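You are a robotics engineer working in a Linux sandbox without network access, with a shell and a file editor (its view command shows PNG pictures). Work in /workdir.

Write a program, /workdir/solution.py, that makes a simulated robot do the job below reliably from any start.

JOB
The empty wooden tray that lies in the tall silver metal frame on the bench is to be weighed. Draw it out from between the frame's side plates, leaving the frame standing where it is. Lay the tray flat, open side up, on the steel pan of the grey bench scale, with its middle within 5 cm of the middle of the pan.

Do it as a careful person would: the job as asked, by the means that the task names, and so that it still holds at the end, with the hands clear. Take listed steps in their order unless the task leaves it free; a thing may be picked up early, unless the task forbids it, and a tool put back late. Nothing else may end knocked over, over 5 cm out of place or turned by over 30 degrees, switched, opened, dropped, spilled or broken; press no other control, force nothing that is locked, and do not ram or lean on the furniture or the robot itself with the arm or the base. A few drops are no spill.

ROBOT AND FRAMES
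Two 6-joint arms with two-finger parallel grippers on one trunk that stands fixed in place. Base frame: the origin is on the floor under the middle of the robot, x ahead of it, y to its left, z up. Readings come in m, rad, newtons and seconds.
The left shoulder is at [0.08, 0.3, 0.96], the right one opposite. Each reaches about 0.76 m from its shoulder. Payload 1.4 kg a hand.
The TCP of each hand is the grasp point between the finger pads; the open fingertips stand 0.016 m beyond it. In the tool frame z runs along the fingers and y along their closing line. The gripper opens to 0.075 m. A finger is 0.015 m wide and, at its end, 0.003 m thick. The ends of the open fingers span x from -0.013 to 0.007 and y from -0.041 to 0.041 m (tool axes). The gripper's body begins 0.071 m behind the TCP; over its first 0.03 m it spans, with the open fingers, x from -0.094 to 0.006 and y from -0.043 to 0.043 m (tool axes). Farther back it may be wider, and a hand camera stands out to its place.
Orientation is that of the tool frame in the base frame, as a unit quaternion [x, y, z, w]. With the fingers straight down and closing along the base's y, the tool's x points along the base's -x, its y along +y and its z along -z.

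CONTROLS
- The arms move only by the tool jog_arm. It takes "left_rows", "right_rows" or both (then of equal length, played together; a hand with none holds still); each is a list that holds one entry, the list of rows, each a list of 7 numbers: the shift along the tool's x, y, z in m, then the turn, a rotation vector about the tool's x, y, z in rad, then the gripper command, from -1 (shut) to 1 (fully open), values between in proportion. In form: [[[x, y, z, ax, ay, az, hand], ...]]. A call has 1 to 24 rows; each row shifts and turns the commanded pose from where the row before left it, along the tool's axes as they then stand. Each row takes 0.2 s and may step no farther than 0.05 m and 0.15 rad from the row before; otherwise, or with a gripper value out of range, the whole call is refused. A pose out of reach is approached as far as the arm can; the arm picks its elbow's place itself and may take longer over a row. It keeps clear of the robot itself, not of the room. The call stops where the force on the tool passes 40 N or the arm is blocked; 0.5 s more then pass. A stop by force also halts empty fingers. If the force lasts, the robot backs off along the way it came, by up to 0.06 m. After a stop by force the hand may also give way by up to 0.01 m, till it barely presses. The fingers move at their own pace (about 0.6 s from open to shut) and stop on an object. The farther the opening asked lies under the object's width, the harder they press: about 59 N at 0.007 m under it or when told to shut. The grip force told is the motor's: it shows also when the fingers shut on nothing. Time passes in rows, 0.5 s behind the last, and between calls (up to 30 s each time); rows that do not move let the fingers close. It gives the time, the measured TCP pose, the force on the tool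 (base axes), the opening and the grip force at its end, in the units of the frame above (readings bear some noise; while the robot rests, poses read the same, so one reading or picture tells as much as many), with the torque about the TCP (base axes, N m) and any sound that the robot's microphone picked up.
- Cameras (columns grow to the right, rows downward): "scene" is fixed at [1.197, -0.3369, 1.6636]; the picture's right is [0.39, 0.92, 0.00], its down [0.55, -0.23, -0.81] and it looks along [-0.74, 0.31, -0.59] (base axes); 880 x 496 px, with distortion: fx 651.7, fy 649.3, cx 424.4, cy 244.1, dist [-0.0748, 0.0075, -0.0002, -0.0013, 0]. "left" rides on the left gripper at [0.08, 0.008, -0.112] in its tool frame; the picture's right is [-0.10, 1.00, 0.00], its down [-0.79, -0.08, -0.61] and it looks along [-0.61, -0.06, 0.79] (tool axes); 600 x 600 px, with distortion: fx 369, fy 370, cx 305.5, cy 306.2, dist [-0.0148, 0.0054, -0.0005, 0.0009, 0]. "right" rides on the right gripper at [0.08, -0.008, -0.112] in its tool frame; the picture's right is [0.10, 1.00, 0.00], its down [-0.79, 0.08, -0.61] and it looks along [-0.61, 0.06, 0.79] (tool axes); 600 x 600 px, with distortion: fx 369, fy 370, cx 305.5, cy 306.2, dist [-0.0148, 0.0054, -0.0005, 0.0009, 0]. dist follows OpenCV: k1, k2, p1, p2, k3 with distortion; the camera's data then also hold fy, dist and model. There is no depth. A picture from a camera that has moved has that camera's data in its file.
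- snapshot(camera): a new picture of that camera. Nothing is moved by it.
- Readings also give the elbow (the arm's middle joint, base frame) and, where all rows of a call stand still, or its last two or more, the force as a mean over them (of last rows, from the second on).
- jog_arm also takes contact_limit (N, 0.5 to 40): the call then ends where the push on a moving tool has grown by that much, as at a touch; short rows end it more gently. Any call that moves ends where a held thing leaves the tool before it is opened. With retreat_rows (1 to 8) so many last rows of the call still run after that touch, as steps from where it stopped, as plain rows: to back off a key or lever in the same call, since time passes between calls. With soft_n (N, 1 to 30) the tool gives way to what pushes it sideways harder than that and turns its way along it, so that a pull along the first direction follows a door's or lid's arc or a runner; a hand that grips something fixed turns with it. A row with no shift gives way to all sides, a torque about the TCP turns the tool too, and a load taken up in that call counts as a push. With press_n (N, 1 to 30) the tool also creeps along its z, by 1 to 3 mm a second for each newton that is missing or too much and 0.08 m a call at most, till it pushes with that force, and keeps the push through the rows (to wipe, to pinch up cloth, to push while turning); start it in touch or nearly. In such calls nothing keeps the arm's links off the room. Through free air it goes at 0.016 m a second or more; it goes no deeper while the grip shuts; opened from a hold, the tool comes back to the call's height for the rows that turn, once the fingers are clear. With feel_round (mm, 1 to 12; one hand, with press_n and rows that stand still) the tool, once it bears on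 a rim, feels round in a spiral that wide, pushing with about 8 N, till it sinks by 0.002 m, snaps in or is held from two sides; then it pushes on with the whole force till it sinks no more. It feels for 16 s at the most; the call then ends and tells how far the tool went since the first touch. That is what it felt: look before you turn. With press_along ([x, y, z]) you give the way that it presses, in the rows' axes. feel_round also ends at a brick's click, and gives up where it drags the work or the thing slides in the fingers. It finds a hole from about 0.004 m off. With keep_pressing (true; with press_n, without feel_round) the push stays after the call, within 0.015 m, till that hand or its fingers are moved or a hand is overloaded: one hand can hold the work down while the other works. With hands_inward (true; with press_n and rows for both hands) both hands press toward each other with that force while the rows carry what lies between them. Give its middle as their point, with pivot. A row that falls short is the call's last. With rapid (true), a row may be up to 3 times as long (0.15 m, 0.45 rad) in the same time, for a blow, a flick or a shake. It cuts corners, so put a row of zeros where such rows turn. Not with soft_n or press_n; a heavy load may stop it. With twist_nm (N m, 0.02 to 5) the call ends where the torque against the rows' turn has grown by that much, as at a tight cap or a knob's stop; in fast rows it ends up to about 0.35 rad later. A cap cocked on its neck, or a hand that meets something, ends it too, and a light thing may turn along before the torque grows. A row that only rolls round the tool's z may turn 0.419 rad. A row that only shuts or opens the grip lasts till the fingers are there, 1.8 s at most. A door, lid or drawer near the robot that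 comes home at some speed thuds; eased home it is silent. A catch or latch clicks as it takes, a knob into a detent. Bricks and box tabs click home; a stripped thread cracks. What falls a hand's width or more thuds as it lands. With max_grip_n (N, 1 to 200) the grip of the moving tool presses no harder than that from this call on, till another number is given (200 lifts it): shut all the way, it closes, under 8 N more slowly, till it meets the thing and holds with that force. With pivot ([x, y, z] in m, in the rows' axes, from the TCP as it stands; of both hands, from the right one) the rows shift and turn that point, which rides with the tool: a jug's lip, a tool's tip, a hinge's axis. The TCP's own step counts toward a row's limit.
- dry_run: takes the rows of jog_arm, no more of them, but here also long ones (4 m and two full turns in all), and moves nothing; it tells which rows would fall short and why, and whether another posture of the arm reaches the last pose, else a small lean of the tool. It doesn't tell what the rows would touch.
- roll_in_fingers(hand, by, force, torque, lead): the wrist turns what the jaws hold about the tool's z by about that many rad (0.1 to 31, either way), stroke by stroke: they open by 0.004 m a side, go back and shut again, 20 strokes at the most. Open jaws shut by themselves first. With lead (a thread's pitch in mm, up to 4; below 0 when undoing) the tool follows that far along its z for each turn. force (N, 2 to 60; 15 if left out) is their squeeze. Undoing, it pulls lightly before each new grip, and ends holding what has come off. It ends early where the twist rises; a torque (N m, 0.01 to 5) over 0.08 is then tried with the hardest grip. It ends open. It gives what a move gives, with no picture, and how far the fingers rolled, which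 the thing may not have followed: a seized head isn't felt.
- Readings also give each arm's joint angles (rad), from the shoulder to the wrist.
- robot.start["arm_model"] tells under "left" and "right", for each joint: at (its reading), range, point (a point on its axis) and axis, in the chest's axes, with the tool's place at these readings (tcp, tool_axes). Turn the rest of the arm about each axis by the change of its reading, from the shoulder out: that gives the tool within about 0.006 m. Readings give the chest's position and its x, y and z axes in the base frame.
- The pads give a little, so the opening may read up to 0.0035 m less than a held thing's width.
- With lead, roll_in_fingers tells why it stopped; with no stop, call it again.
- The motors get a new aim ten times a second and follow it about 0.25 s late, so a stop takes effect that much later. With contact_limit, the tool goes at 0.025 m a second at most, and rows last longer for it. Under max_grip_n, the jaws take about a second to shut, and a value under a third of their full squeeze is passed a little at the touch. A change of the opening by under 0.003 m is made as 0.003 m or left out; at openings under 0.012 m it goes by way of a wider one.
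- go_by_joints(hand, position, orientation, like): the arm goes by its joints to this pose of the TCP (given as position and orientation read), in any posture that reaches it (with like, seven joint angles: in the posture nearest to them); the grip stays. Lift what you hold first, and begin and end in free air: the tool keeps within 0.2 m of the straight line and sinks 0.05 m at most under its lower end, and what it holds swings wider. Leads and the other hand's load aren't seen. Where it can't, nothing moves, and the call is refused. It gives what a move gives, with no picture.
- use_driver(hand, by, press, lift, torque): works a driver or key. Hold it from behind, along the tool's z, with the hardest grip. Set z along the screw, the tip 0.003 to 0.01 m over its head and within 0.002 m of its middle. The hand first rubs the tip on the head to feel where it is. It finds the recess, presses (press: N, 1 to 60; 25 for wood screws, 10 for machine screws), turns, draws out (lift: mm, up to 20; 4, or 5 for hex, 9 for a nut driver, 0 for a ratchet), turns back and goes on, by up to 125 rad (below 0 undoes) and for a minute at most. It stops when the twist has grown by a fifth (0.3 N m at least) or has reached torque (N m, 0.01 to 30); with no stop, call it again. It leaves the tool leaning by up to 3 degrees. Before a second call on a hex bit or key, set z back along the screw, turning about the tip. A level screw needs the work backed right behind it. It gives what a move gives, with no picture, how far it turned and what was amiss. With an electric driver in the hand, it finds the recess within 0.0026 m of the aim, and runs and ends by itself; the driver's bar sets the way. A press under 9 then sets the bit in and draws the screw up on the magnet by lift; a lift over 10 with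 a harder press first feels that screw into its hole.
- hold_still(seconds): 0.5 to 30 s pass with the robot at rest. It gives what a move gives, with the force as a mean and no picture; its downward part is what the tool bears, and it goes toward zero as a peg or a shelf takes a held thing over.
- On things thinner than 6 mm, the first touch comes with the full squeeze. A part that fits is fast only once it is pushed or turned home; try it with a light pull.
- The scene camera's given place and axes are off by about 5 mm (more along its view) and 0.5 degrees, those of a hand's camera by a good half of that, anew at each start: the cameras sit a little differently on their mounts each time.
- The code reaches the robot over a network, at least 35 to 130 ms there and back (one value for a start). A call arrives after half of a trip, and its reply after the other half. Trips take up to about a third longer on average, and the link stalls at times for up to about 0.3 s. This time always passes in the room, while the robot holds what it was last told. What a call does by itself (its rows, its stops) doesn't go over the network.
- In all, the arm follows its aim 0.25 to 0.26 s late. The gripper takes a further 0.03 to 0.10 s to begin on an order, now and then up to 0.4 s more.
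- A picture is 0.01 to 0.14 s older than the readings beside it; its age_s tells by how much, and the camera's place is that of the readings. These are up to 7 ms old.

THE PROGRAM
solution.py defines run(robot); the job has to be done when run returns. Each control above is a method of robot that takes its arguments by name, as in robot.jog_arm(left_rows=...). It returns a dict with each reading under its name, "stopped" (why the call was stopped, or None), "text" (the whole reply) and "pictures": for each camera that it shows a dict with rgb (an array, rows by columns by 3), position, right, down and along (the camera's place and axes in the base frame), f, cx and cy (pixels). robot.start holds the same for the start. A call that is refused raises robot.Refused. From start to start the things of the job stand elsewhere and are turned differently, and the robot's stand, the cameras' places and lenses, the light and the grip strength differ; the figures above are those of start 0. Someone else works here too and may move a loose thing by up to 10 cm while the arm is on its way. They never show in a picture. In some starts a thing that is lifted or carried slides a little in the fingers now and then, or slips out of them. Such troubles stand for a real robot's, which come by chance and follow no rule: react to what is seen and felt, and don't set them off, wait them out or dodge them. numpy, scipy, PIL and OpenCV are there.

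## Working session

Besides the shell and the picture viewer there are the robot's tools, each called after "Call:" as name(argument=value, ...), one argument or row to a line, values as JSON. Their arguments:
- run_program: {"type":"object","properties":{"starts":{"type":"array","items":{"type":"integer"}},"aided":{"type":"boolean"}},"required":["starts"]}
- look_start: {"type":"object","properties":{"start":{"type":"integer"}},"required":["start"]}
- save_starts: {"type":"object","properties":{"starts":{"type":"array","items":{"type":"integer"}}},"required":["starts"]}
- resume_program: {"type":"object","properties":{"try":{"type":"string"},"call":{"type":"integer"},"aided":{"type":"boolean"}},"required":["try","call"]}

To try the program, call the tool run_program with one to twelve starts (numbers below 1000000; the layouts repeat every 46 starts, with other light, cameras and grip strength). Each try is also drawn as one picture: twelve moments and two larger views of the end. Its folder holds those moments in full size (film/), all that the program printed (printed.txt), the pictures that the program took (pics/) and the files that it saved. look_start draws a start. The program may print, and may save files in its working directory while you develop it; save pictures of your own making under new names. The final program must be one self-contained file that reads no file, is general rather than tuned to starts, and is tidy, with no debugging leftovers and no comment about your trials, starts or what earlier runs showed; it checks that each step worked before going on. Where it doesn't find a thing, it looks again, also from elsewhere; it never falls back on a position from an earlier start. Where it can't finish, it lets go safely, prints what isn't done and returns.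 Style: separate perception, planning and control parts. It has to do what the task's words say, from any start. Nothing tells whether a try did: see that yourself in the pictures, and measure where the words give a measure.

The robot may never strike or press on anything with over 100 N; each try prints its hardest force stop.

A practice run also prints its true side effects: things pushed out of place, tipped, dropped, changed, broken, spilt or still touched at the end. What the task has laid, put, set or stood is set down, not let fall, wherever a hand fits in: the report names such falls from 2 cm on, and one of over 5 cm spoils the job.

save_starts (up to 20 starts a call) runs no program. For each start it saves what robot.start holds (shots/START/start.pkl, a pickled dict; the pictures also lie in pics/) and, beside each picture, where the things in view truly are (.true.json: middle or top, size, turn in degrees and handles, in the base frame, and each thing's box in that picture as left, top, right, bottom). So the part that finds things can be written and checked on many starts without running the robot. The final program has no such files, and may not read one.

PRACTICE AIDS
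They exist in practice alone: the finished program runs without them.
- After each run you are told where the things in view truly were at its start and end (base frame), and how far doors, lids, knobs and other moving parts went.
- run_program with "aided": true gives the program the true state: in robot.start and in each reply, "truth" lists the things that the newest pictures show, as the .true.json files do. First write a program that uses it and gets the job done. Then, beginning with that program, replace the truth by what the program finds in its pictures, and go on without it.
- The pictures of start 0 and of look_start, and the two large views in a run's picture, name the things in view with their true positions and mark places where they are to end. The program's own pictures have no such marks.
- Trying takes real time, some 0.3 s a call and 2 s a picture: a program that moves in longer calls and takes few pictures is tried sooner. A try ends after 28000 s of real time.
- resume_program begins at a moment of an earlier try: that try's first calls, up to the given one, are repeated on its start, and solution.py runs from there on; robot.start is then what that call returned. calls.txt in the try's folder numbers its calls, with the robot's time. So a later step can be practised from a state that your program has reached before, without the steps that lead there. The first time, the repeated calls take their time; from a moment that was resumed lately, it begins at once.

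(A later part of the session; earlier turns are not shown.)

```bash
cd /workdir/dev && cat parts/a_geom.py parts/d_ctrl.py
```

```text
"""Draw the empty tray out of the metal frame and lay it on the pan of the bench scale.

Parts: geometry (poses and the shapes of the things), perception (model edges fitted to the
pictures), planning (arm kinematics, clearances, choice of grasp), control (one class for each
hand) and the job, which puts them together and checks each step.
"""
import collections
import itertools

import cv2
import numpy as np
from scipy.spatial import ConvexHull
from scipy.spatial.transform import Rotation

# ======================================================================================
# Geometry
# ======================================================================================

BENCH_TOP = 0.88
STAND_TOP, STAND_FRONT = 0.855, 0.155      # of the plate that bears the robot's arms
TRAY_HALF = np.array([0.125, 0.073, 0.0135])
TRAY_WALL = 0.005
LEDGE_HEIGHT = 0.004           # the frame's ledges hold the tray this far over the bench
FRAME_HALF = np.array([0.066, 0.082])
FRAME_HEIGHT = 0.33
PAN_HALF = np.array([0.143, 0.123])
PAN_HEIGHT = 0.105
FINGERS_DOWN = np.diag([-1.0, 1.0, -1.0])


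def turn(vector):
    """Rotation matrix of a rotation vector."""
    return cv2.Rodrigues(np.asarray(vector, float))[0]


def turn_vector(matrix):
    return Rotation.from_matrix(matrix).as_rotvec()


def pose(position=(0, 0, 0), rotation=None):
    matrix = np.eye(4)
    matrix[:3, 3] = position
    if rotation is not None:
        matrix[:3, :3] = rotation
    return matrix


def flat_pose(x, y, z, yaw):
    return pose((x, y, z), turn((0, 0, yaw)))


def inverse(matrix):
    return pose(-matrix[:3, :3].T @ matrix[:3, 3], matrix[:3, :3].T)


def apply(matrix, points):
    return np.asarray(points, float) @ matrix[:3, :3].T + matrix[:3, 3]


def shifted(matrix, shift):
    return pose(matrix[:3, 3] + shift, matrix[:3, :3])


def yaw_of(matrix):
    return float(np.arctan2(matrix[1, 0], matrix[0, 0]))


def levelled(place, height):
    return flat_pose(place[0, 3], place[1, 3], height, yaw_of(place))


def gap_between(first, second):
    """Distance and angle between two poses."""
    return (float(np.linalg.norm(second[:3, 3] - first[:3, 3])),
            float(np.linalg.norm(turn_vector(second[:3, :3] @ first[:3, :3].T))))


def blend(first, second, part):
    """The pose that lies this part of the straight way from one pose to another."""
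    swing = turn_vector(second[:3, :3] @ first[:3, :3].T)
    return pose(first[:3, 3] + part * (second[:3, 3] - first[:3, 3]), turn(part * swing) @ first[:3, :3])


class Bias:
    """What the readings of a tool's pose are off by: nothing, until it has been seen."""

    def __init__(self):
        self.forget()

    def forget(self):
        self.offset, self.twist, self.known = np.zeros(3), np.eye(3), False

    def learn(self, read, seen):
        self.offset, self.twist, self.known = seen[:3, 3] - read[:3, 3], seen[:3, :3] @ read[:3, :3].T, True

    def true_pose(self, read):
        return pose(read[:3, 3] + self.offset, self.twist @ read[:3, :3])

    def read_poses(self, tools):
        reads = np.array(tools)
        reads[:, :3, :3], reads[:, :3, 3] = self.twist.T @ reads[:, :3, :3], reads[:, :3, 3] - self.offset
        return reads


class Solid:
    """A convex body, known by its faces and its edges."""

    def __init__(self, corners):
        self.corners = np.asarray(corners, float)
        self.planes = np.unique(ConvexHull(self.corners).equations.round(7), axis=0)
        self.edges = list(self._edges())

    def _edges(self):
        """Each edge as its two ends and the normals of the two faces that meet in it."""
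        on_face = np.abs(self.corners @ self.planes[:, :3].T + self.planes[:, 3]) < 1e-5
        for i, j in itertools.combinations(range(len(self.corners)), 2):
            faces = np.flatnonzero(on_face[i] & on_face[j])
            if len(faces) == 2:
                yield self.corners[i], self.corners[j], self.planes[faces[0], :3], self.planes[faces[1], :3]

    def distance(self, points):
        """How far points lie outside (a lower bound near the edges); below 0 inside."""
        return (points @ self.planes[:, :3].T + self.planes[:, 3]).max(axis=-1)

    def hides(self, eye, points, grown):
        """Which points lie behind this body, grown by a margin, as seen from the eye."""
        at_eye = self.planes[:, :3] @ eye + self.planes[:, 3] - grown
        rate = (points - eye) @ self.planes[:, :3].T
        crossing = -at_eye / np.where(np.abs(rate) < 1e-12, 1e-12, rate)
        enters = np.where(rate <= -1e-12, crossing, 0.0).max(axis=1)
        leaves = np.where(rate > -1e-12, crossing, 1.0).min(axis=1)
        return np.maximum(enters, 0.0) < np.minimum(leaves, 1.0)


def box(xs, ys, zs):
    return Solid(list(itertools.product(xs, ys, zs)))


def column(middle, radius, zs):
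    return Solid([(middle[0] + radius * np.cos(angle), middle[1] + radius * np.sin(angle), z)
                  for angle in np.arange(12) * np.pi / 6 for z in zs])


def tray_solids():
    """Walls and ribbed floor, about the tray's middle, x along its length."""
    a, b, h = TRAY_HALF
    solids = [box((-a, a), (-b, b), (-h, -0.004))]
    for s in (1, -1):
        solids.append(box((-a, a), (s * b, s * (b - TRAY_WALL)), (-h, h)))
        solids.append(box((s * a, s * (a - TRAY_WALL)), (-b, b), (-h, h)))
    return solids


def frame_solids():
    """Head, side plates and their tapered flanges, about the middle of the foot, x along the slot."""
    a, b = FRAME_HALF
    solids = [box((-0.032, 0.032), (-0.046, 0.046), (0.277, FRAME_HEIGHT))]
    for s in (1, -1):
        solids.append(box((-0.04, 0.04), (s * 0.061, s * b), (0.275, FRAME_HEIGHT)))
        solids.append(box((-a, a), (s * (b - 0.005), s * b), (0.0, 0.273)))
        for e in (1, -1):
            outline = ((b, 0.03), (b - 0.005, 0.03), (b - 0.046, 0.273), (b, 0.273))
            solids.append(Solid([(e * x, s * y, z) for x in (a - 0.004, a) for y, z in outline]))
    return solids


def scale_solids():
    """Pan, housing, display and its round post, about the middle of the pan's top, x toward the post."""
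    a, b = PAN_HALF
    profile = ((-0.231, -0.09), (-0.231, -0.066), (-0.147, -0.016), (0.15, -0.016), (0.15, -0.09))
    return [box((-a, a), (-b, b), (-0.009, 0.0)),
            Solid([(x, y, z) for x, z in profile for y in (-0.12, 0.12)]),
            box((0.156, 0.186), (-0.088, 0.088), (0.159, 0.251)),
            column((0.172, 0.0), 0.014, (-0.09, 0.159))]


def gripper_solids(opening):
    """Body and flared fingers in the tool frame."""
    solids = [box((-0.094, 0.006), (-0.043, 0.043), (-0.16, -0.071))]
    for s in (1, -1):
        sections = (((-0.008, 0.007), 0.003, 0.016), ((-0.019, 0.008), 0.006, 0.0), ((-0.052, 0.011), 0.022, -0.05))
        solids.append(Solid([(x, s * (opening / 2 + y), z) for xs, thick, z in sections
                             for x in xs for y in (0, thick)]))
        solids.append(box((-0.088, 0.011), (s * opening / 2, s * (opening / 2 + 0.023)), (-0.072, -0.052)))
    return solids


TRAY, FRAME, SCALE = tray_solids(), frame_solids(), scale_solids()
SCALE_SCREEN = box((0.153, 0.156), (-0.076, 0.076), (0.172, 0.242))
TRAY_BLOCK = box(*[(-h, h) for h in TRAY_HALF])
FRAME_BLOCK = box(*[(-h, h) for h in FRAME_HALF], (0.0, FRAME_HEIGHT))


# ======================================================================================
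# Control
# ======================================================================================

BRISK, CAREFUL, SLOW = 0.03, 0.02, 0.01        # m for each row
SHUT, HALF_OPEN = -1.0, -0.1
MOST_ROWS = 24
MOST_RIGHTING = 0.07                           # rad by which a held tray's tilt is corrected in one move
STAR = 0.03 * np.r_[np.eye(3), -np.eye(3)]     # points round a tool; the wider, the more its turn is trusted


class Setback(Exception):
    """A step did not do what it was meant to do."""


class Drop(Setback):
    """The tray has left all fingers, at about this place."""

    def __init__(self, place):
        super().__init__("the tray slipped out of the fingers")
        self.place = place


class Drive:
    """Plays rows on one arm, or on both together, and keeps the newest readings."""

    def __init__(self, robot):
        self.robot, self.reading = robot, robot.start

    def play(self, rows):
        for first in range(0, max(map(len, rows.values())), MOST_ROWS):
            try:
                self.reading = self.robot.jog_arm(**{f"{side}_rows": [own[first:first + MOST_ROWS]]
                                                     for side, own in rows.items()})
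            except self.robot.Refused as refusal:
                raise Setback(f"a move was refused ({refusal})") from refusal
            if self.reading["stopped"]:
                raise Setback(f"a move {self.reading['stopped']}")


class Mover:
    """Something with a `pose` in the room that its `hands` move as one body."""

    def play(self, rows):
        self.drive.play(rows)

    def step_to(self, goal, pace):
        """One straight move by what lies between the present pose and the goal."""
        here = self.pose
        mounts = {hand: inverse(here) @ hand.pose for hand in self.hands}
        distance, angle = np.max([gap_between(here @ mount, goal @ mount) for mount in mounts.values()], axis=0)
        count = int(max(distance / pace, angle / (4 * pace))) + 1
        way = subdivided([here, goal], count)
        self.play({hand.side: hand.rows_through(way @ mount) for hand, mount in mounts.items()})

    def move_to(self, goal, pace):
        """A straight move, and a second one for what the soft joints left undone."""
        self.step_to(goal, pace)
        distance, angle = gap_between(self.pose, goal)
        if distance > 0.003 or angle > 0.02:
            self.step_to(goal, pace)

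    def set_fingers(self, value):
        for hand in self.hands:
            hand.fingers = value
        self.drive.play({hand.side: hand.rows_through([hand.pose] * 5) for hand in self.hands})


class Hand(Mover):
    """One tool, allowing for what its readings are off by."""

    def __init__(self, drive, side, bias):
        self.drive, self.side, self.bias, self.hands = drive, side, bias, [self]
        self.fingers = HALF_OPEN

    @property
    def read_pose(self):
        position, orientation = (self.drive.reading[f"{self.side}_{name}"] for name in ("position", "orientation"))
        return pose(position, Rotation.from_quat(orientation).as_matrix())

    @property
    def pose(self):
        """The best estimate of where the tool truly is."""
        return self.bias.true_pose(self.read_pose)

    @property
    def opening(self):
        return self.drive.reading[f"{self.side}_opening"]

    def rows_through(self, tools):
        reads = self.bias.read_poses(tools)
        changes = [inverse(one) @ other for one, other in zip(reads, reads[1:])]
        return [[*map(float, np.r_[change[:3, 3], turn_vector(change[:3, :3])]), self.fingers] for change in changes]

    def pinch(self):
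        """Shut the fingers; tells whether they hold something as thick as the tray's wall."""
        self.set_fingers(SHUT)
        return 0.001 < self.opening < TRAY_WALL + 0.002


class Load(Mover):
    """The tray while one hand or both hold it.

    It is moved as a level slab that lies as low as its lowest corner. `hang` is the tray's pose in
    that slab, `grips` are the tools' poses on the slab by side, and `lost` has the grip on the tray
    of a hand that slipped off while the other held on.
    """

    def __init__(self, drive, all_hands):
        self.drive, self.all_hands = drive, all_hands
        self.grips, self.lost, self.hang = {}, {}, np.eye(4)

    @property
    def hands(self):
        return [self.all_hands[side] for side in self.grips]

    @property
    def pose(self):
        """The slab's pose that suits all hands best."""
        own = np.concatenate([apply(grip, STAR) for grip in self.grips.values()])
        now = np.concatenate([apply(hand.pose, STAR) for hand in self.hands])
        rotation = Rotation.align_vectors(now - now.mean(axis=0), own - own.mean(axis=0))[0].as_matrix()
        return pose(now.mean(axis=0) - rotation @ own.mean(axis=0), rotation)

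    @property
    def tray(self):
        return self.pose @ self.hang

    @property
    def held_at(self):
        """The point of the slab that lies midway between the hands."""
        return np.mean([grip[:3, 3] for grip in self.grips.values()], axis=0)

    @property
    def height(self):
        return apply(self.pose, self.held_at)[2]

    def add(self, hand, tray):
        """This hand has closed on the tray, which is at this pose."""
        self.hang, self.lost = self.hang if self.grips else np.eye(4), {}
        self.grips[hand.side] = self.hang @ inverse(tray) @ hand.pose

    def is_seen_at(self, tray):
        """The tray has shifted in the fingers; the slab follows it but keeps its attitude to the hands."""
        shift = inverse(self.pose) @ tray
        back = inverse(levelled(shift, apply(shift, TRAY_BLOCK.corners)[:, 2].min() + TRAY_HALF[2]))
        self.grips, self.hang = {side: back @ grip for side, grip in self.grips.items()}, back @ shift

    def check(self):
        """Raise a setback if fingers have closed on nothing."""
        empty = [hand.side for hand in self.hands if hand.opening < 0.001]
        if len(empty) == len(self.grips):
            place, self.grips, self.lost = self.tray, {}, {}
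            raise Drop(place)
        for side in empty:
            self.lost = {side: inverse(self.hang) @ self.grips.pop(side)}
            raise Setback(f"the {side} hand slipped off the tray")

    def play(self, rows):
        try:
            self.drive.play(rows)
        finally:
            self.check()

    def step_to(self, goal, pace):
        """Laden arms may swing, so a tilt in their readings is put right only bit by bit, about the hands."""
        tilt = np.cross(self.pose[:3, :3].T @ goal[:3, 2], (0, 0, 1))
        remaining = turn(tilt * (1 - MOST_RIGHTING / max(MOST_RIGHTING, np.linalg.norm(tilt))))
        super().step_to(goal @ pose(self.held_at - remaining @ self.held_at, remaining), pace)

    def lower_until_borne(self, depth):
        """Go down in short steps till the hands no longer follow, then ease off to where the tray came to lie."""
        step, command, poses, heights = 0.007, self.pose, [self.pose], [self.height]
        while heights[0] - heights[-1] < depth:
            goal = shifted(poses[-1], (0, 0, -step))
            self.step_to(goal, step / 2)
            command = command @ inverse(poses[-1]) @ goal
            poses.append(self.pose)
            heights.append(self.height)
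            if len(heights) > 3 and heights[-4] - heights[-1] < step:
                print("   borne", ((heights[0] - np.array(heights)) * 1e3).round(1))  # DEBUG
                self.step_to(poses[-1] @ inverse(command) @ shifted(poses[-3], (0, 0, -step / 2)), step)
                return
        raise Setback("nothing took the tray's weight")

    def release(self):
        self.set_fingers(HALF_OPEN)
        self.grips, self.lost = {}, {}
```

```bash
cd /workdir/dev && cat parts/c_plan.py
```

```text
# ======================================================================================
# Planning
# ======================================================================================

COMFORT = 0.04                 # a clearance beyond which nothing more is gained
JOINT_RESERVE = 0.03           # rad kept free of the joints' limits while a hand's bias is not known
REACH_RESERVE = 0.03           # kept unused at the pan; a stretched arm swings and misreads its force
EXCUSED = 0.015                # so much of a clearance may be lacking where the tray happens to lie
STAND_GUARD = 0.04             # the robot stops a tool about this far from its stand, so a pinch there is shallow
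FRAME_MARGIN = 0.008           # extra room for the frame, which has to stay put
HALF_OUT = 0.081               # reaching this deep into the frame, the tray still lies safely on the bench
WHOLLY_OUT = -0.018
FIRST_LIFT = 0.035
HOVER = 0.04                   # height over the pan at which carrying ends
POST_GAP = 0.008               # the tray's aim lies this far from the pan's middle, away from the post
PINCH_DEPTH = 0.019            # the fingertips reach this far under the rim
PITCHES = np.radians([25, 38, 49, 52, 55])
SHORTFALLS = (0.015, 0.04, 0.07, 0.1, 0.13, 0.16, 0.2, 0.25)
PAN_MARGIN = 0.04              # the tray's middle is never set down nearer to the pan's edge
WELL_CENTRED = 0.032           # a tray farther than this from the pan's middle is taken up again

BENCH = box((0.27, 1.5), (-1.5, 1.5), (0.6, BENCH_TOP))
STAND = box((-0.15, STAND_FRONT), (-0.43, 0.43), (0.6, STAND_TOP))
MAST = box((-0.09, -0.026), (-0.032, 0.032), (0.85, 1.8))

# Balls (x, y, z, radius) that cover the half-open hand with its camera, and the tray.
HAND_BALLS = np.array([(x, s * y, z, radius) for x, y, z, radius in (
    (0.0, 0.018, 0.008, 0.008), (-0.014, 0.02, -0.025, 0.017), (-0.083, 0.03, -0.058, 0.01),
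    (0.0, 0.03, -0.062, 0.012), (-0.079, 0.03, -0.088, 0.015), (-0.009, 0.03, -0.088, 0.015),
    (-0.044, 0.012, -0.105, 0.04), (0.04, 0.006, -0.125, 0.014), (0.084, 0.009, -0.123, 0.022)) for s in (1, -1)])
TRAY_BALLS = np.array([(x, y, 0.0, TRAY_HALF[2]) for i, x in enumerate(np.linspace(-0.115, 0.115, 10))
                       for j, y in enumerate(np.linspace(-0.063, 0.063, 6)) if i in (0, 9) or j in (0, 5)])

# One hand's pose on the tray and, for each spot, the costs of hovering and of setting down.
Hold = collections.namedtuple("Hold", "side grip over onto")
Route = collections.namedtuple("Route", "poses cost least")


def tools_at(stances):
    """Tool poses for rows of (x, y, z, heading, forward pitch), the closing line lying level."""
    stances = np.asarray(stances, float).reshape(-1, 5)
    tools = np.tile(np.eye(4), (len(stances), 1, 1))
    tools[:, :3, :3] = Rotation.from_euler("ZY", stances[:, 3:] * (1, -1)).as_matrix() @ FINGERS_DOWN
    tools[:, :3, 3] = stances[:, :3]
    return tools


def stance_of(tool):
    heading = np.arctan2(-tool[0, 1], tool[1, 1])
    ahead = tool[0, 2] * np.cos(heading) + tool[1, 2] * np.sin(heading)
    return np.r_[tool[:3, 3], heading, np.arctan2(ahead, -tool[2, 2])]


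def dot(first, second):
    return (first * second).sum(axis=-1)


def carried(places, balls):
    """Balls given in a thing's own axes, for each of its poses."""
    middles = balls[:, :3] @ places[:, :3, :3].transpose(0, 2, 1) + places[:, None, :3, 3]
    return np.concatenate([middles, np.broadcast_to(balls[:, 3:], middles.shape[:2] + (1,))], axis=2)


def gap_to_solids(balls, solids, place=np.eye(4)):
    middles = apply(inverse(place), balls[..., :3])
    return np.min([(solid.distance(middles) - balls[..., 3]).min(axis=1) for solid in solids], axis=0)


def gap_to_balls(balls, others):
    distances = np.linalg.norm(balls[:, :, None, :3] - others[:, None, :, :3], axis=3)
    return (distances - balls[:, :, None, 3] - others[:, None, :, 3]).min(axis=(1, 2))


def gap_to_rod(balls, one_end, other_end, radius):
    one_end, span = (np.reshape(v, (-1, 1, 3)) for v in (one_end, other_end - one_end))
    offsets = balls[..., :3] - one_end
    part = np.clip(dot(offsets, span) / dot(span, span), 0, 1)
    return (np.linalg.norm(offsets - part[..., None] * span, axis=2) - balls[..., 3]).min(axis=1) - radius


class Arm:
    """Closed-form kinematics of a turret, three hinges in its upright plane and two wrist joints."""

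    def __init__(self, start, side):
        model, moving = start["arm_model"][side], [0, 1, 3, 4, 5, 6]
        chest = pose(start["chest position"], np.array(start["chest axes"], float).T)
        points = apply(chest, model["point"])[moving]
        axes = np.array(model["axis"])[moving] @ chest[:3, :3].T
        tool = chest @ pose(model["tcp"], np.array(model["tool_axes"], float).T)
        wrist = points[5] + axes[5] * dot(axes[5], points[4] - points[5])
        self.turret = np.r_[points[0, :2], points[1, 2]]
        self.lengths = np.linalg.norm(np.diff([self.turret, *points[1:4], wrist], axis=0), axis=1)
        self.wrist = apply(inverse(tool), wrist)
        self.ranges = np.array(model["range"])[moving] - np.array(model["at"])[moving, None]
        self.bias = Bias()
        self.first_angles, own_axes, _, _ = self._solve(tool[None])
        self.signs = np.sign(dot(own_axes[0], axes))
        self.rest = self._held_out(0.29, 0.11, np.radians(50), np.radians(25))
        self.lookout = self._held_out(0.24, 0.2, np.radians(-25), np.radians(35))

    def _held_out(self, ahead, up, outward, pitch):
        """The tool's pose before the turret when that is swung outward by an angle."""
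        heading = np.sign(self.turret[1]) * outward
        return tools_at([*(self.turret + turn((0, 0, heading)) @ (ahead, 0, up)), heading, pitch])[0]

    def _solve(self, tools):
        """Angles and axes of the joints, (shoulder, elbow, knuckle, wrist), and the reach to spare."""
        tools = self.bias.read_poses(tools)
        offset, upper, fore, link = self.lengths
        fingers = tools[:, :3, 2]
        wrist = tools[:, :3, :3] @ self.wrist + tools[:, :3, 3]
        azimuth = np.arctan2(wrist[:, 1] - self.turret[1], wrist[:, 0] - self.turret[0])
        ahead = np.stack([np.cos(azimuth), np.sin(azimuth), 0 * azimuth], axis=1)
        up = np.broadcast_to([0, 0, 1.0], ahead.shape)
        across = np.cross(up, ahead)

        def lean(vectors):
            return np.arctan2(dot(vectors, ahead), vectors[:, 2])

        def leaning(angles):
            return np.sin(angles)[:, None] * ahead + np.cos(angles)[:, None] * up

        shoulder = self.turret + offset * ahead
        knuckle = wrist - link * leaning(lean(fingers))
        span = np.linalg.norm(knuckle - shoulder, axis=1)
        first = lean(knuckle - shoulder) - np.arccos(np.clip(
            (upper ** 2 + span ** 2 - fore ** 2) / (2 * upper * span), -1, 1))
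        elbow = shoulder + upper * leaning(first)
        second, third = lean(knuckle - elbow), lean(fingers)
        swing_axis = np.cross(leaning(third), across)
        angles = [azimuth, first, second - first, third - second, np.arcsin(np.clip(dot(fingers, across), -1, 1)),
                  np.arctan2(dot(tools[:, :3, 1], swing_axis), -dot(tools[:, :3, 0], swing_axis))]
        return (np.stack(angles, axis=1), np.stack([up, across, across, across, swing_axis, fingers], axis=1),
                (shoulder, elbow, knuckle, wrist), upper + fore - span)

    def reach(self, tools):
        """How much farther the arm could stretch."""
        return self._solve(tools)[3]

    def posture(self, tools):
        """The joints' room (as metres), the reach to spare, the arm's four corners and its balls."""
        angles, axes, corners, reach = self._solve(tools)
        change = self.signs * ((angles - self.first_angles + np.pi) % (2 * np.pi) - np.pi)
        play = np.minimum(change - self.ranges[:, 0], self.ranges[:, 1] - change).min(axis=1)
        play -= 0.0 if self.bias.known else JOINT_RESERVE
        _, elbow, knuckle, wrist = corners
        middles = [elbow, (2 * elbow + knuckle) / 3, (elbow + 2 * knuckle) / 3, knuckle,
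                   *(wrist + along * axes[:, 4] for along in (-0.035, 0.035, 0.06))]
        radii = np.broadcast_to(np.array([0.05, 0.035, 0.035, 0.045, 0.04, 0.04, 0.038])[:, None], (len(tools), 7, 1))
        return 0.2 * play, reach, corners, np.concatenate([np.stack(middles, axis=1), radii], axis=2)

    def outline(self, tools):
        """Balls round the hand and the whole arm, with the margin that the robot keeps at its wrists."""
        _, _, (shoulder, elbow, _, _), arm = self.posture(tools)
        arm[:, 4:6, 3] += 0.011
        upper = np.c_[(shoulder + elbow) / 2, np.full(len(tools), 0.05)]
        return np.concatenate([carried(tools, HAND_BALLS), arm, upper[:, None]], axis=1)

    def solids(self, tool):
        """The links as rough solids in the base frame, to tell what they hide from a camera."""
        corners = [corner[0] for corner in self._solve(tool[None])[2]] + [apply(tool, (-0.044, 0, -0.1))]
        star = 0.05 * np.r_[np.eye(3), -np.eye(3)]
        return [Solid(np.r_[a + star, b + star]) for a, b in zip(corners, corners[1:])]


def crowding(room):
    """0 where all clearances are comfortable, 1 for each that is used up, far more beyond that."""
    return (np.maximum(1 - room / COMFORT, 0) ** 2 + 40 * np.maximum(-room / COMFORT, 0)).sum(axis=-1)


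def price(room):
    """The crowding, or infinity where something would touch."""
    return np.where(room.min(axis=-1) > -0.003, crowding(room), np.inf)


def excused(room):
    """The clearances along a way, not counting what is lacking where it begins."""
    return room - np.clip(room[..., :1, :], -EXCUSED, 0)


def grip_choices():
    """Tool poses in the tray's frame that pinch a wall at its rim, the hand leaning along the wall."""
    stances = []
    for quarter, side, pitch in itertools.product(range(4), (1, -1), PITCHES):
        length, width = TRAY_HALF[:2] if quarter % 2 == 0 else TRAY_HALF[1::-1]
        rear = -length + max(0.021, TRAY_WALL + 0.016 * np.tan(pitch))
        height = TRAY_HALF[2] - PINCH_DEPTH + 0.016 * np.cos(pitch) + 0.007 * np.sin(pitch)
        for along in (rear, rear / 2, 0.0):
            point = turn((0, 0, quarter * np.pi / 2)) @ (along, side * (width - TRAY_WALL / 2), height)
            stances.append([*point, quarter * np.pi / 2, pitch])
    return tools_at(stances)


def way_in(tray, grip):
    """Tool poses from which a hand looks at the tray: one that shows all of it, and one just over the grip."""
    *_, heading, pitch = stance_of(grip)
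    forward, point = turn((0, 0, heading))[:, 0], grip[:3, 3]
    behind = np.abs(forward) @ TRAY_HALF + forward @ point
    far = [*(point - (0.06 + behind / 2) * forward + (0, 0, 0.08)), heading, min(pitch, 1.05 - 4.2 * behind)]
    near = [*(point - 0.012 * forward + (0, 0, 0.036)), heading, pitch]
    return tray @ tools_at([far, near])


def depth_in_frame(layout):
    """How far the tray reaches into the slot from the robot's side; below 0 if it lies before or beside it."""
    in_frame = inverse(layout.frame) @ layout.tray
    along = apply(in_frame, TRAY_BLOCK.corners)[:, 0]
    beside = abs(in_frame[1, 3]) > FRAME_HALF[1] or along.min() > FRAME_HALF[0]
    return -np.inf if beside else along.max() + FRAME_HALF[0]


def drawn(layout, depth):
    """The tray's pose when pulled toward the robot till it reaches no deeper than this into the frame."""
    return shifted(layout.tray, -layout.frame[:3, 0] * max(0.0, depth_in_frame(layout) - depth))


def pickup_way(layout):
    """The tray's poses where each hand takes it, where it comes free, and where carrying begins."""
    out = drawn(layout, WHOLLY_OUT)
    return [layout.tray, drawn(layout, HALF_OUT), out, levelled(out, out[2, 3] + FIRST_LIFT)]


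def off_centre(layout):
    """How far the tray's middle lies from the pan's; infinite if it isn't up there."""
    x, y, z = apply(inverse(layout.scale), layout.tray[:3, 3])
    return float(np.hypot(x, y)) if z > 0 else np.inf


def hovering(tray):
    """Where carrying ends, for a tray that is to be set down at this pose."""
    toward_robot = -tray[:2, 3] / np.linalg.norm(tray[:2, 3])
    return shifted(tray, (*0.02 * toward_robot, HOVER))


def subdivided(poses, parts):
    return np.array([blend(a, b, k / parts) for a, b in zip(poses, poses[1:]) for k in range(parts)] + [poses[-1]])


def alike(grips, others):
    return list(grips) == list(others) and all(gap_between(grips[side], others[side])[0] < 0.02 for side in grips)


class Spots:
    """Poses of the tray at the pan, on it or short of it, with their costs: best central, square and little turned."""

    def __init__(self, layout, turrets):
        middle = np.array([-POST_GAP, 0.0])
        ways = apply(inverse(layout.scale), [*turrets, np.mean(turrets, axis=0)])[:, :2]
        aims = [middle] + [middle + short * way / np.linalg.norm(way) for way in ways for short in SHORTFALLS]
        xs, ys, yaws = np.array([(*aim, yaw) for aim in aims for yaw in np.radians(np.arange(-180, 180, 10))]).T
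        self.places = layout.scale @ np.array([flat_pose(x, y, TRAY_HALF[2], yaw) for x, y, yaw in zip(xs, ys, yaws)])
        self.hovers = np.array([hovering(place) for place in self.places])
        self.central = np.hypot(xs, ys) < WELL_CENTRED - 0.005
        self.on_pan = (np.abs(np.c_[xs, ys]) < PAN_HALF - PAN_MARGIN).all(axis=1)
        turned = np.abs((yaws + yaw_of(layout.scale) - yaw_of(layout.tray) + np.pi) % (2 * np.pi) - np.pi)
        beside_frame = gap_to_solids(carried(self.places, TRAY_BALLS), [FRAME_BLOCK], layout.frame)
        self.costs = (price(beside_frame[:, None] - 0.02) + 0.3 * np.abs(np.sin(2 * yaws)) + 0.2 * np.abs(np.sin(yaws))
                      + 0.2 * turned + 20 * np.hypot(xs, ys) + 0.6 * ~self.central)

    def costs_for(self, holds):
        """One hand sets the tray down on the pan; two do so in its middle, or one leaves the rest to the other."""
        if len(holds) == 1:
            return np.where(self.on_pan, self.costs + holds[0].over + holds[0].onto, np.inf)
        alone = self.costs_for([self.finisher(holds)]).min()
        over, onto = sum(hold.over for hold in holds), sum(hold.onto for hold in holds)
        return self.costs + over + np.where(self.central, onto, alone)

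    def finisher(self, holds):
        return min(holds, key=lambda hold: self.costs_for([hold]).min())


def best_route(start, goal, room_at, pitch_scatter=0.0):
    """A short and roomy way between two tool poses: its poses, its cost and its least clearance."""
    ends, random = np.array([stance_of(start), stance_of(goal)]), np.random.default_rng(0)
    weights, scatter = np.array([1, 1, 1, 0.15, 0.12]), np.array([0.09, 0.09, 0.05, 0.5, pitch_scatter])
    knots, steps = np.linspace(0, 1, 5), np.linspace(0, 1, 33)
    between = np.array([np.interp(steps, knots, unit) for unit in np.eye(5)]).T
    bends = np.sin(np.pi * np.outer(knots, [1, 2, 3])) / [1, 2, 3]

    def judged(routes):
        stances = between @ routes
        room = room_at(tools_at(stances)).reshape(len(routes), len(steps), -1)
        lengths = np.linalg.norm(np.diff(stances, axis=1) * weights, axis=2)
        crowded = crowding(room)
        costs = (lengths * (1 + 2 * (crowded[:, 1:] + crowded[:, :-1]))).sum(axis=1)
        return costs + 0.05 * crowded[:, 1:-1].max(axis=1), excused(room)[:, 1:-1].min(axis=(1, 2))

    best = (ends[0] + np.outer(knots, ends[1] - ends[0]))[None]
    costs, least = judged(best)
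    for size in np.geomspace(1.0, 0.08, 12) if least[0] < COMFORT else ():
        changes = bends @ random.normal(size=(60, 3, 5)) * scatter * size
        tried = best[random.integers(len(best), size=len(changes))] + changes
        best, costs, least = (np.concatenate(pair) for pair in zip((best, costs, least), (tried, *judged(tried))))
        best, costs, least = (values[np.argsort(costs)[:5]] for values in (best, costs, least))
    return Route(list(tools_at(best[0, 1:-1])) + [goal], float(costs[0]), float(least[0]))


class Planner:
    """Chooses hands, grips and routes by the room that they leave to the things and to the robot."""

    def __init__(self, start):
        self.arms = {side: Arm(start, side) for side in ("left", "right")}

    def arm_room(self, side, tools, layout, grip=None, free=True):
        """One arm's clearances, a row for each tool pose.

        With a grip the tray rides with the tool. Unless `free`, the hand is at the tray and the
        tray is at what bears it, so those gaps don't count.
        """
        play, reach, (shoulder, elbow, _, _), arm = self.arms[side].posture(tools)
        hand = carried(tools, HAND_BALLS)
        tray = hand[:, :0] if grip is None else carried(tools @ inverse(grip), TRAY_BALLS)
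        outer = np.concatenate([hand, tray, arm[:, 4:]], axis=1)
        loose = np.concatenate([hand, arm] + [tray] * free, axis=1)
        gaps = [play, 2 * (reach - 0.005), gap_to_rod(outer, shoulder, elbow, 0.047), gap_to_solids(outer, [MAST]),
                gap_to_solids(outer, [STAND]), gap_to_solids(loose[:, 2:], [BENCH])]
        for name, other in self.arms.items():
            top = 0.0 if name == side else 0.15
            gaps.append(gap_to_rod(outer, other.turret - (0, 0, 0.11), other.turret + (0, 0, top), 0.055))
        if layout.frame is not None:
            gaps.append(gap_to_solids(loose, [FRAME_BLOCK], layout.frame) - FRAME_MARGIN)
        if layout.scale is not None:
            gaps.append(gap_to_solids(loose, SCALE[:2], layout.scale))
            gaps.append(gap_to_solids(np.concatenate([loose, tray], axis=1), SCALE[2:], layout.scale))
        if layout.tray is not None and grip is None and free:
            gaps.append(gap_to_solids(loose, [TRAY_BLOCK], layout.tray))
        return np.stack(gaps, axis=1)

    def apart(self, tools):
        """The gap between the two arms, for each side's tool poses."""
        return gap_to_balls(*(self.arms[side].outline(poses) for side, poses in tools.items()))

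    def empty_route(self, side, tools, goal, layout):
        """The way of an empty hand, from where both tools are, while the other arm holds still."""
        def room_at(poses):
            both = {name: poses if name == side else tool[None] for name, tool in tools.items()}
            return np.column_stack([self.arm_room(side, poses, layout), self.apart(both)])

        return best_route(tools[side], goal, room_at, pitch_scatter=0.25)

    def laden_room(self, grips, trays, layout, free=True):
        tools = {side: trays @ grip for side, grip in grips.items()}
        gaps = [self.arm_room(side, tools[side], layout, grip, free) for side, grip in grips.items()]
        return np.column_stack(gaps + [self.apart(tools)] if len(grips) == 2 else gaps)

    def laden_route(self, grips, idle, start, goal, layout):
        """The way of the held tray; `idle` has the tool's pose of an arm that holds still meanwhile."""
        down = pose(rotation=FINGERS_DOWN)

        def room_at(poses):
            trays = poses @ down
            gaps = [self.laden_room(grips, trays, layout)]
            for side, tool in idle.items():
                moving = [self.arms[name].outline(trays @ grip) for name, grip in grips.items()]
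                gaps.append(gap_to_balls(np.concatenate([carried(trays, TRAY_BALLS), *moving], axis=1),
                                         self.arms[side].outline(tool[None])))
            return np.column_stack(gaps)

        route = best_route(start @ down, goal @ down, room_at)
        return route._replace(poses=[place @ down for place in route.poses])

    def viewpoint(self, side, grip, layout):
        """The farthest pose on a hand's way in to the tray for which its arm has room."""
        poses = subdivided(way_in(layout.tray, grip), 5)
        room = self.arm_room(side, poses, layout, free=False).min(axis=1)
        return poses[np.argmax(np.minimum(room, -0.003))]

    def way_clear(self, side, tool):
        """Where an opened hand is off the tray's wall: above it, and a little drawn in if its arm is far out."""
        arm = self.arms[side]
        above = shifted(tool, turn((0, 0, stance_of(tool)[3])) @ (-0.004, 0, 0.045))
        inward = (arm.turret - tool[:3, 3]) * (1, 1, 0)
        poses = np.array([shifted(above, way * inward / np.linalg.norm(inward)) for way in np.linspace(0, 0.02, 5)])
        return poses[np.argmax(np.minimum(arm.reach(poses), REACH_RESERVE))]

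    def pickup_cost(self, side, grip, way, layout):
        """The cost of taking the tray at the first pose of a way and going with it to the last."""
        grasp = way[0] @ grip
        if grasp[2, 2] > -0.3:
            return np.inf
        room = np.r_[self.arm_room(side, np.r_[way_in(way[0], grip), way @ grip], layout, free=False),
                     excused(self.arm_room(side, way @ grip, layout, grip, free=False))]
        return price(room.min(axis=0)) + 4 * (STAND.distance(grasp[:3, 3]) < STAND_GUARD)

    def spots(self, layout):
        return Spots(layout, [arm.turret for arm in self.arms.values()])

    def hold(self, side, grip, spots, layout, leeway=0.0):
        over, onto = (np.where(self.arms[side].reach(tools) + leeway > REACH_RESERVE,
                               price(self.arm_room(side, tools, layout, grip, free=False) + leeway), np.inf)
                      for tools in (spots.hovers @ grip, spots.places @ grip))
        return Hold(side, grip, over, np.maximum(onto - np.minimum(over, 100), 0))

    def holds(self, way, spots, layout):
        """Each hold with which a hand can go this way with the tray, and the cost of that."""
        costs = [(self.pickup_cost(side, grip, way, layout), side, grip)
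                 for side, grip in itertools.product(self.arms, grip_choices())]
        return [(cost, self.hold(side, grip, spots, layout)) for cost, side, grip in costs if np.isfinite(cost)]

    def best_spot(self, holds, spots):
        """The cost and the number of the best spot for these holds."""
        costs = spots.costs_for(holds)
        likely = np.argsort(costs)[:40]
        costs = costs[likely]
        if len(holds) == 2 and np.isfinite(costs[0]):
            costs += price(self.apart({hold.side: spots.hovers[likely] @ hold.grip for hold in holds})[:, None])
        return costs.min(), likely[costs.argmin()]

    def landing(self, grips, layout):
        """Where to bring the held tray, with the sides that let go before it is set down; None if there's no place."""
        spots = self.spots(layout)
        for leeway in (0.0, 0.01):
            holds = [self.hold(side, grip, spots, layout, leeway) for side, grip in grips.items()]
            cost, best = self.best_spot(holds, spots)
            if np.isfinite(cost):
                helpers = [hold.side for hold in holds if hold is not spots.finisher(holds)]
                return spots.places[best], [] if spots.central[best] else helpers
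        return None

    def refuges(self, grips, layout):
        """Places on the bench beside the frame where the held tray could be left, the roomiest first."""
        places = layout.frame @ np.array([flat_pose(x, y, TRAY_HALF[2], yaw) for x, y, yaw in itertools.product(
            (-0.1, -0.07), np.arange(-0.4, 0.41, 0.04), np.radians(np.arange(-180, 180, 15)))])
        balls = carried(places, TRAY_BALLS)
        beside = [gap_to_solids(balls, solids, where) - 0.015
                  for solids, where in (([FRAME_BLOCK], layout.frame), (SCALE, layout.scale))]
        costs = price(np.column_stack([self.laden_room(grips, places, layout, free=False), *beside]))
        return places[np.argsort(costs)[:np.isfinite(costs).sum()]]

    def one_handed(self, way, spots, layout):
        return [(cost, [hold]) for cost, hold in self.holds(subdivided(way, 3), spots, layout)]

    def two_handed(self, way, spots, layout):
        """Pairs of holds of which the first draws the tray half out and the second then joins in."""
        shared, pairs = subdivided(way[1:], 3), []
        for (cost, first), (more, second) in itertools.product(self.holds(subdivided(way, 3), spots, layout),
                                                               self.holds(shared, spots, layout)):
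            if first.side != second.side:
                gaps = self.apart({first.side: np.r_[shared[[0, 0]], shared] @ first.grip,
                                   second.side: np.r_[way_in(shared[0], second.grip), shared @ second.grip]})
                pairs.append((cost + more + price(gaps.min(keepdims=True)), [first, second]))
        return [(cost, holds) for cost, holds in pairs if np.isfinite(cost)]

    def choose(self, layout, shunned=()):
        """The best grips by side, in the order of taking the tray, or None; those like the shunned ones come last.

        On its way from the bench the tray may pass over the floor, so both hands carry it if they can.
        """
        way, spots = pickup_way(layout), self.spots(layout)
        kinds = [self.two_handed, self.one_handed]
        for kind in kinds if np.isinf(off_centre(layout)) else kinds[::-1]:
            options = []
            for cost, holds in kind(way, spots, layout):
                grips = {hold.side: hold.grip for hold in holds}
                spot_cost, best = self.best_spot(holds, spots)
                lever = np.linalg.norm(np.mean([hold.grip[:2, 3] for hold in holds], axis=0))
                options.append((cost + spot_cost + 5 * lever + sum(alike(grips, old) for old in shunned), grips, best))
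            tried, routed = [], []
            for cost, grips, best in sorted(options, key=lambda option: option[0]):
                if np.isinf(cost) or len(routed) == 3 or len(tried) == 8:
                    break
                if not any(alike(grips, old) for old in tried):
                    tried.append(grips)
                    idle = {side: arm.rest for side, arm in self.arms.items() if side not in grips}
                    route = self.laden_route(grips, idle, way[-1], spots.hovers[best], layout)
                    print("   option", round(cost, 2), round(route.cost, 2), round(route.least, 3), [(side, stance_of(grip).round(2)) for side, grip in grips.items()], apply(inverse(layout.scale), spots.places[best][:3, 3]).round(3), round(yaw_of(spots.places[best]), 2))  # DEBUG
                    if route.least > -0.003:
                        routed.append((cost + route.cost, grips))
            if routed:
                return min(routed, key=lambda option: option[0])[1]
        return None
```

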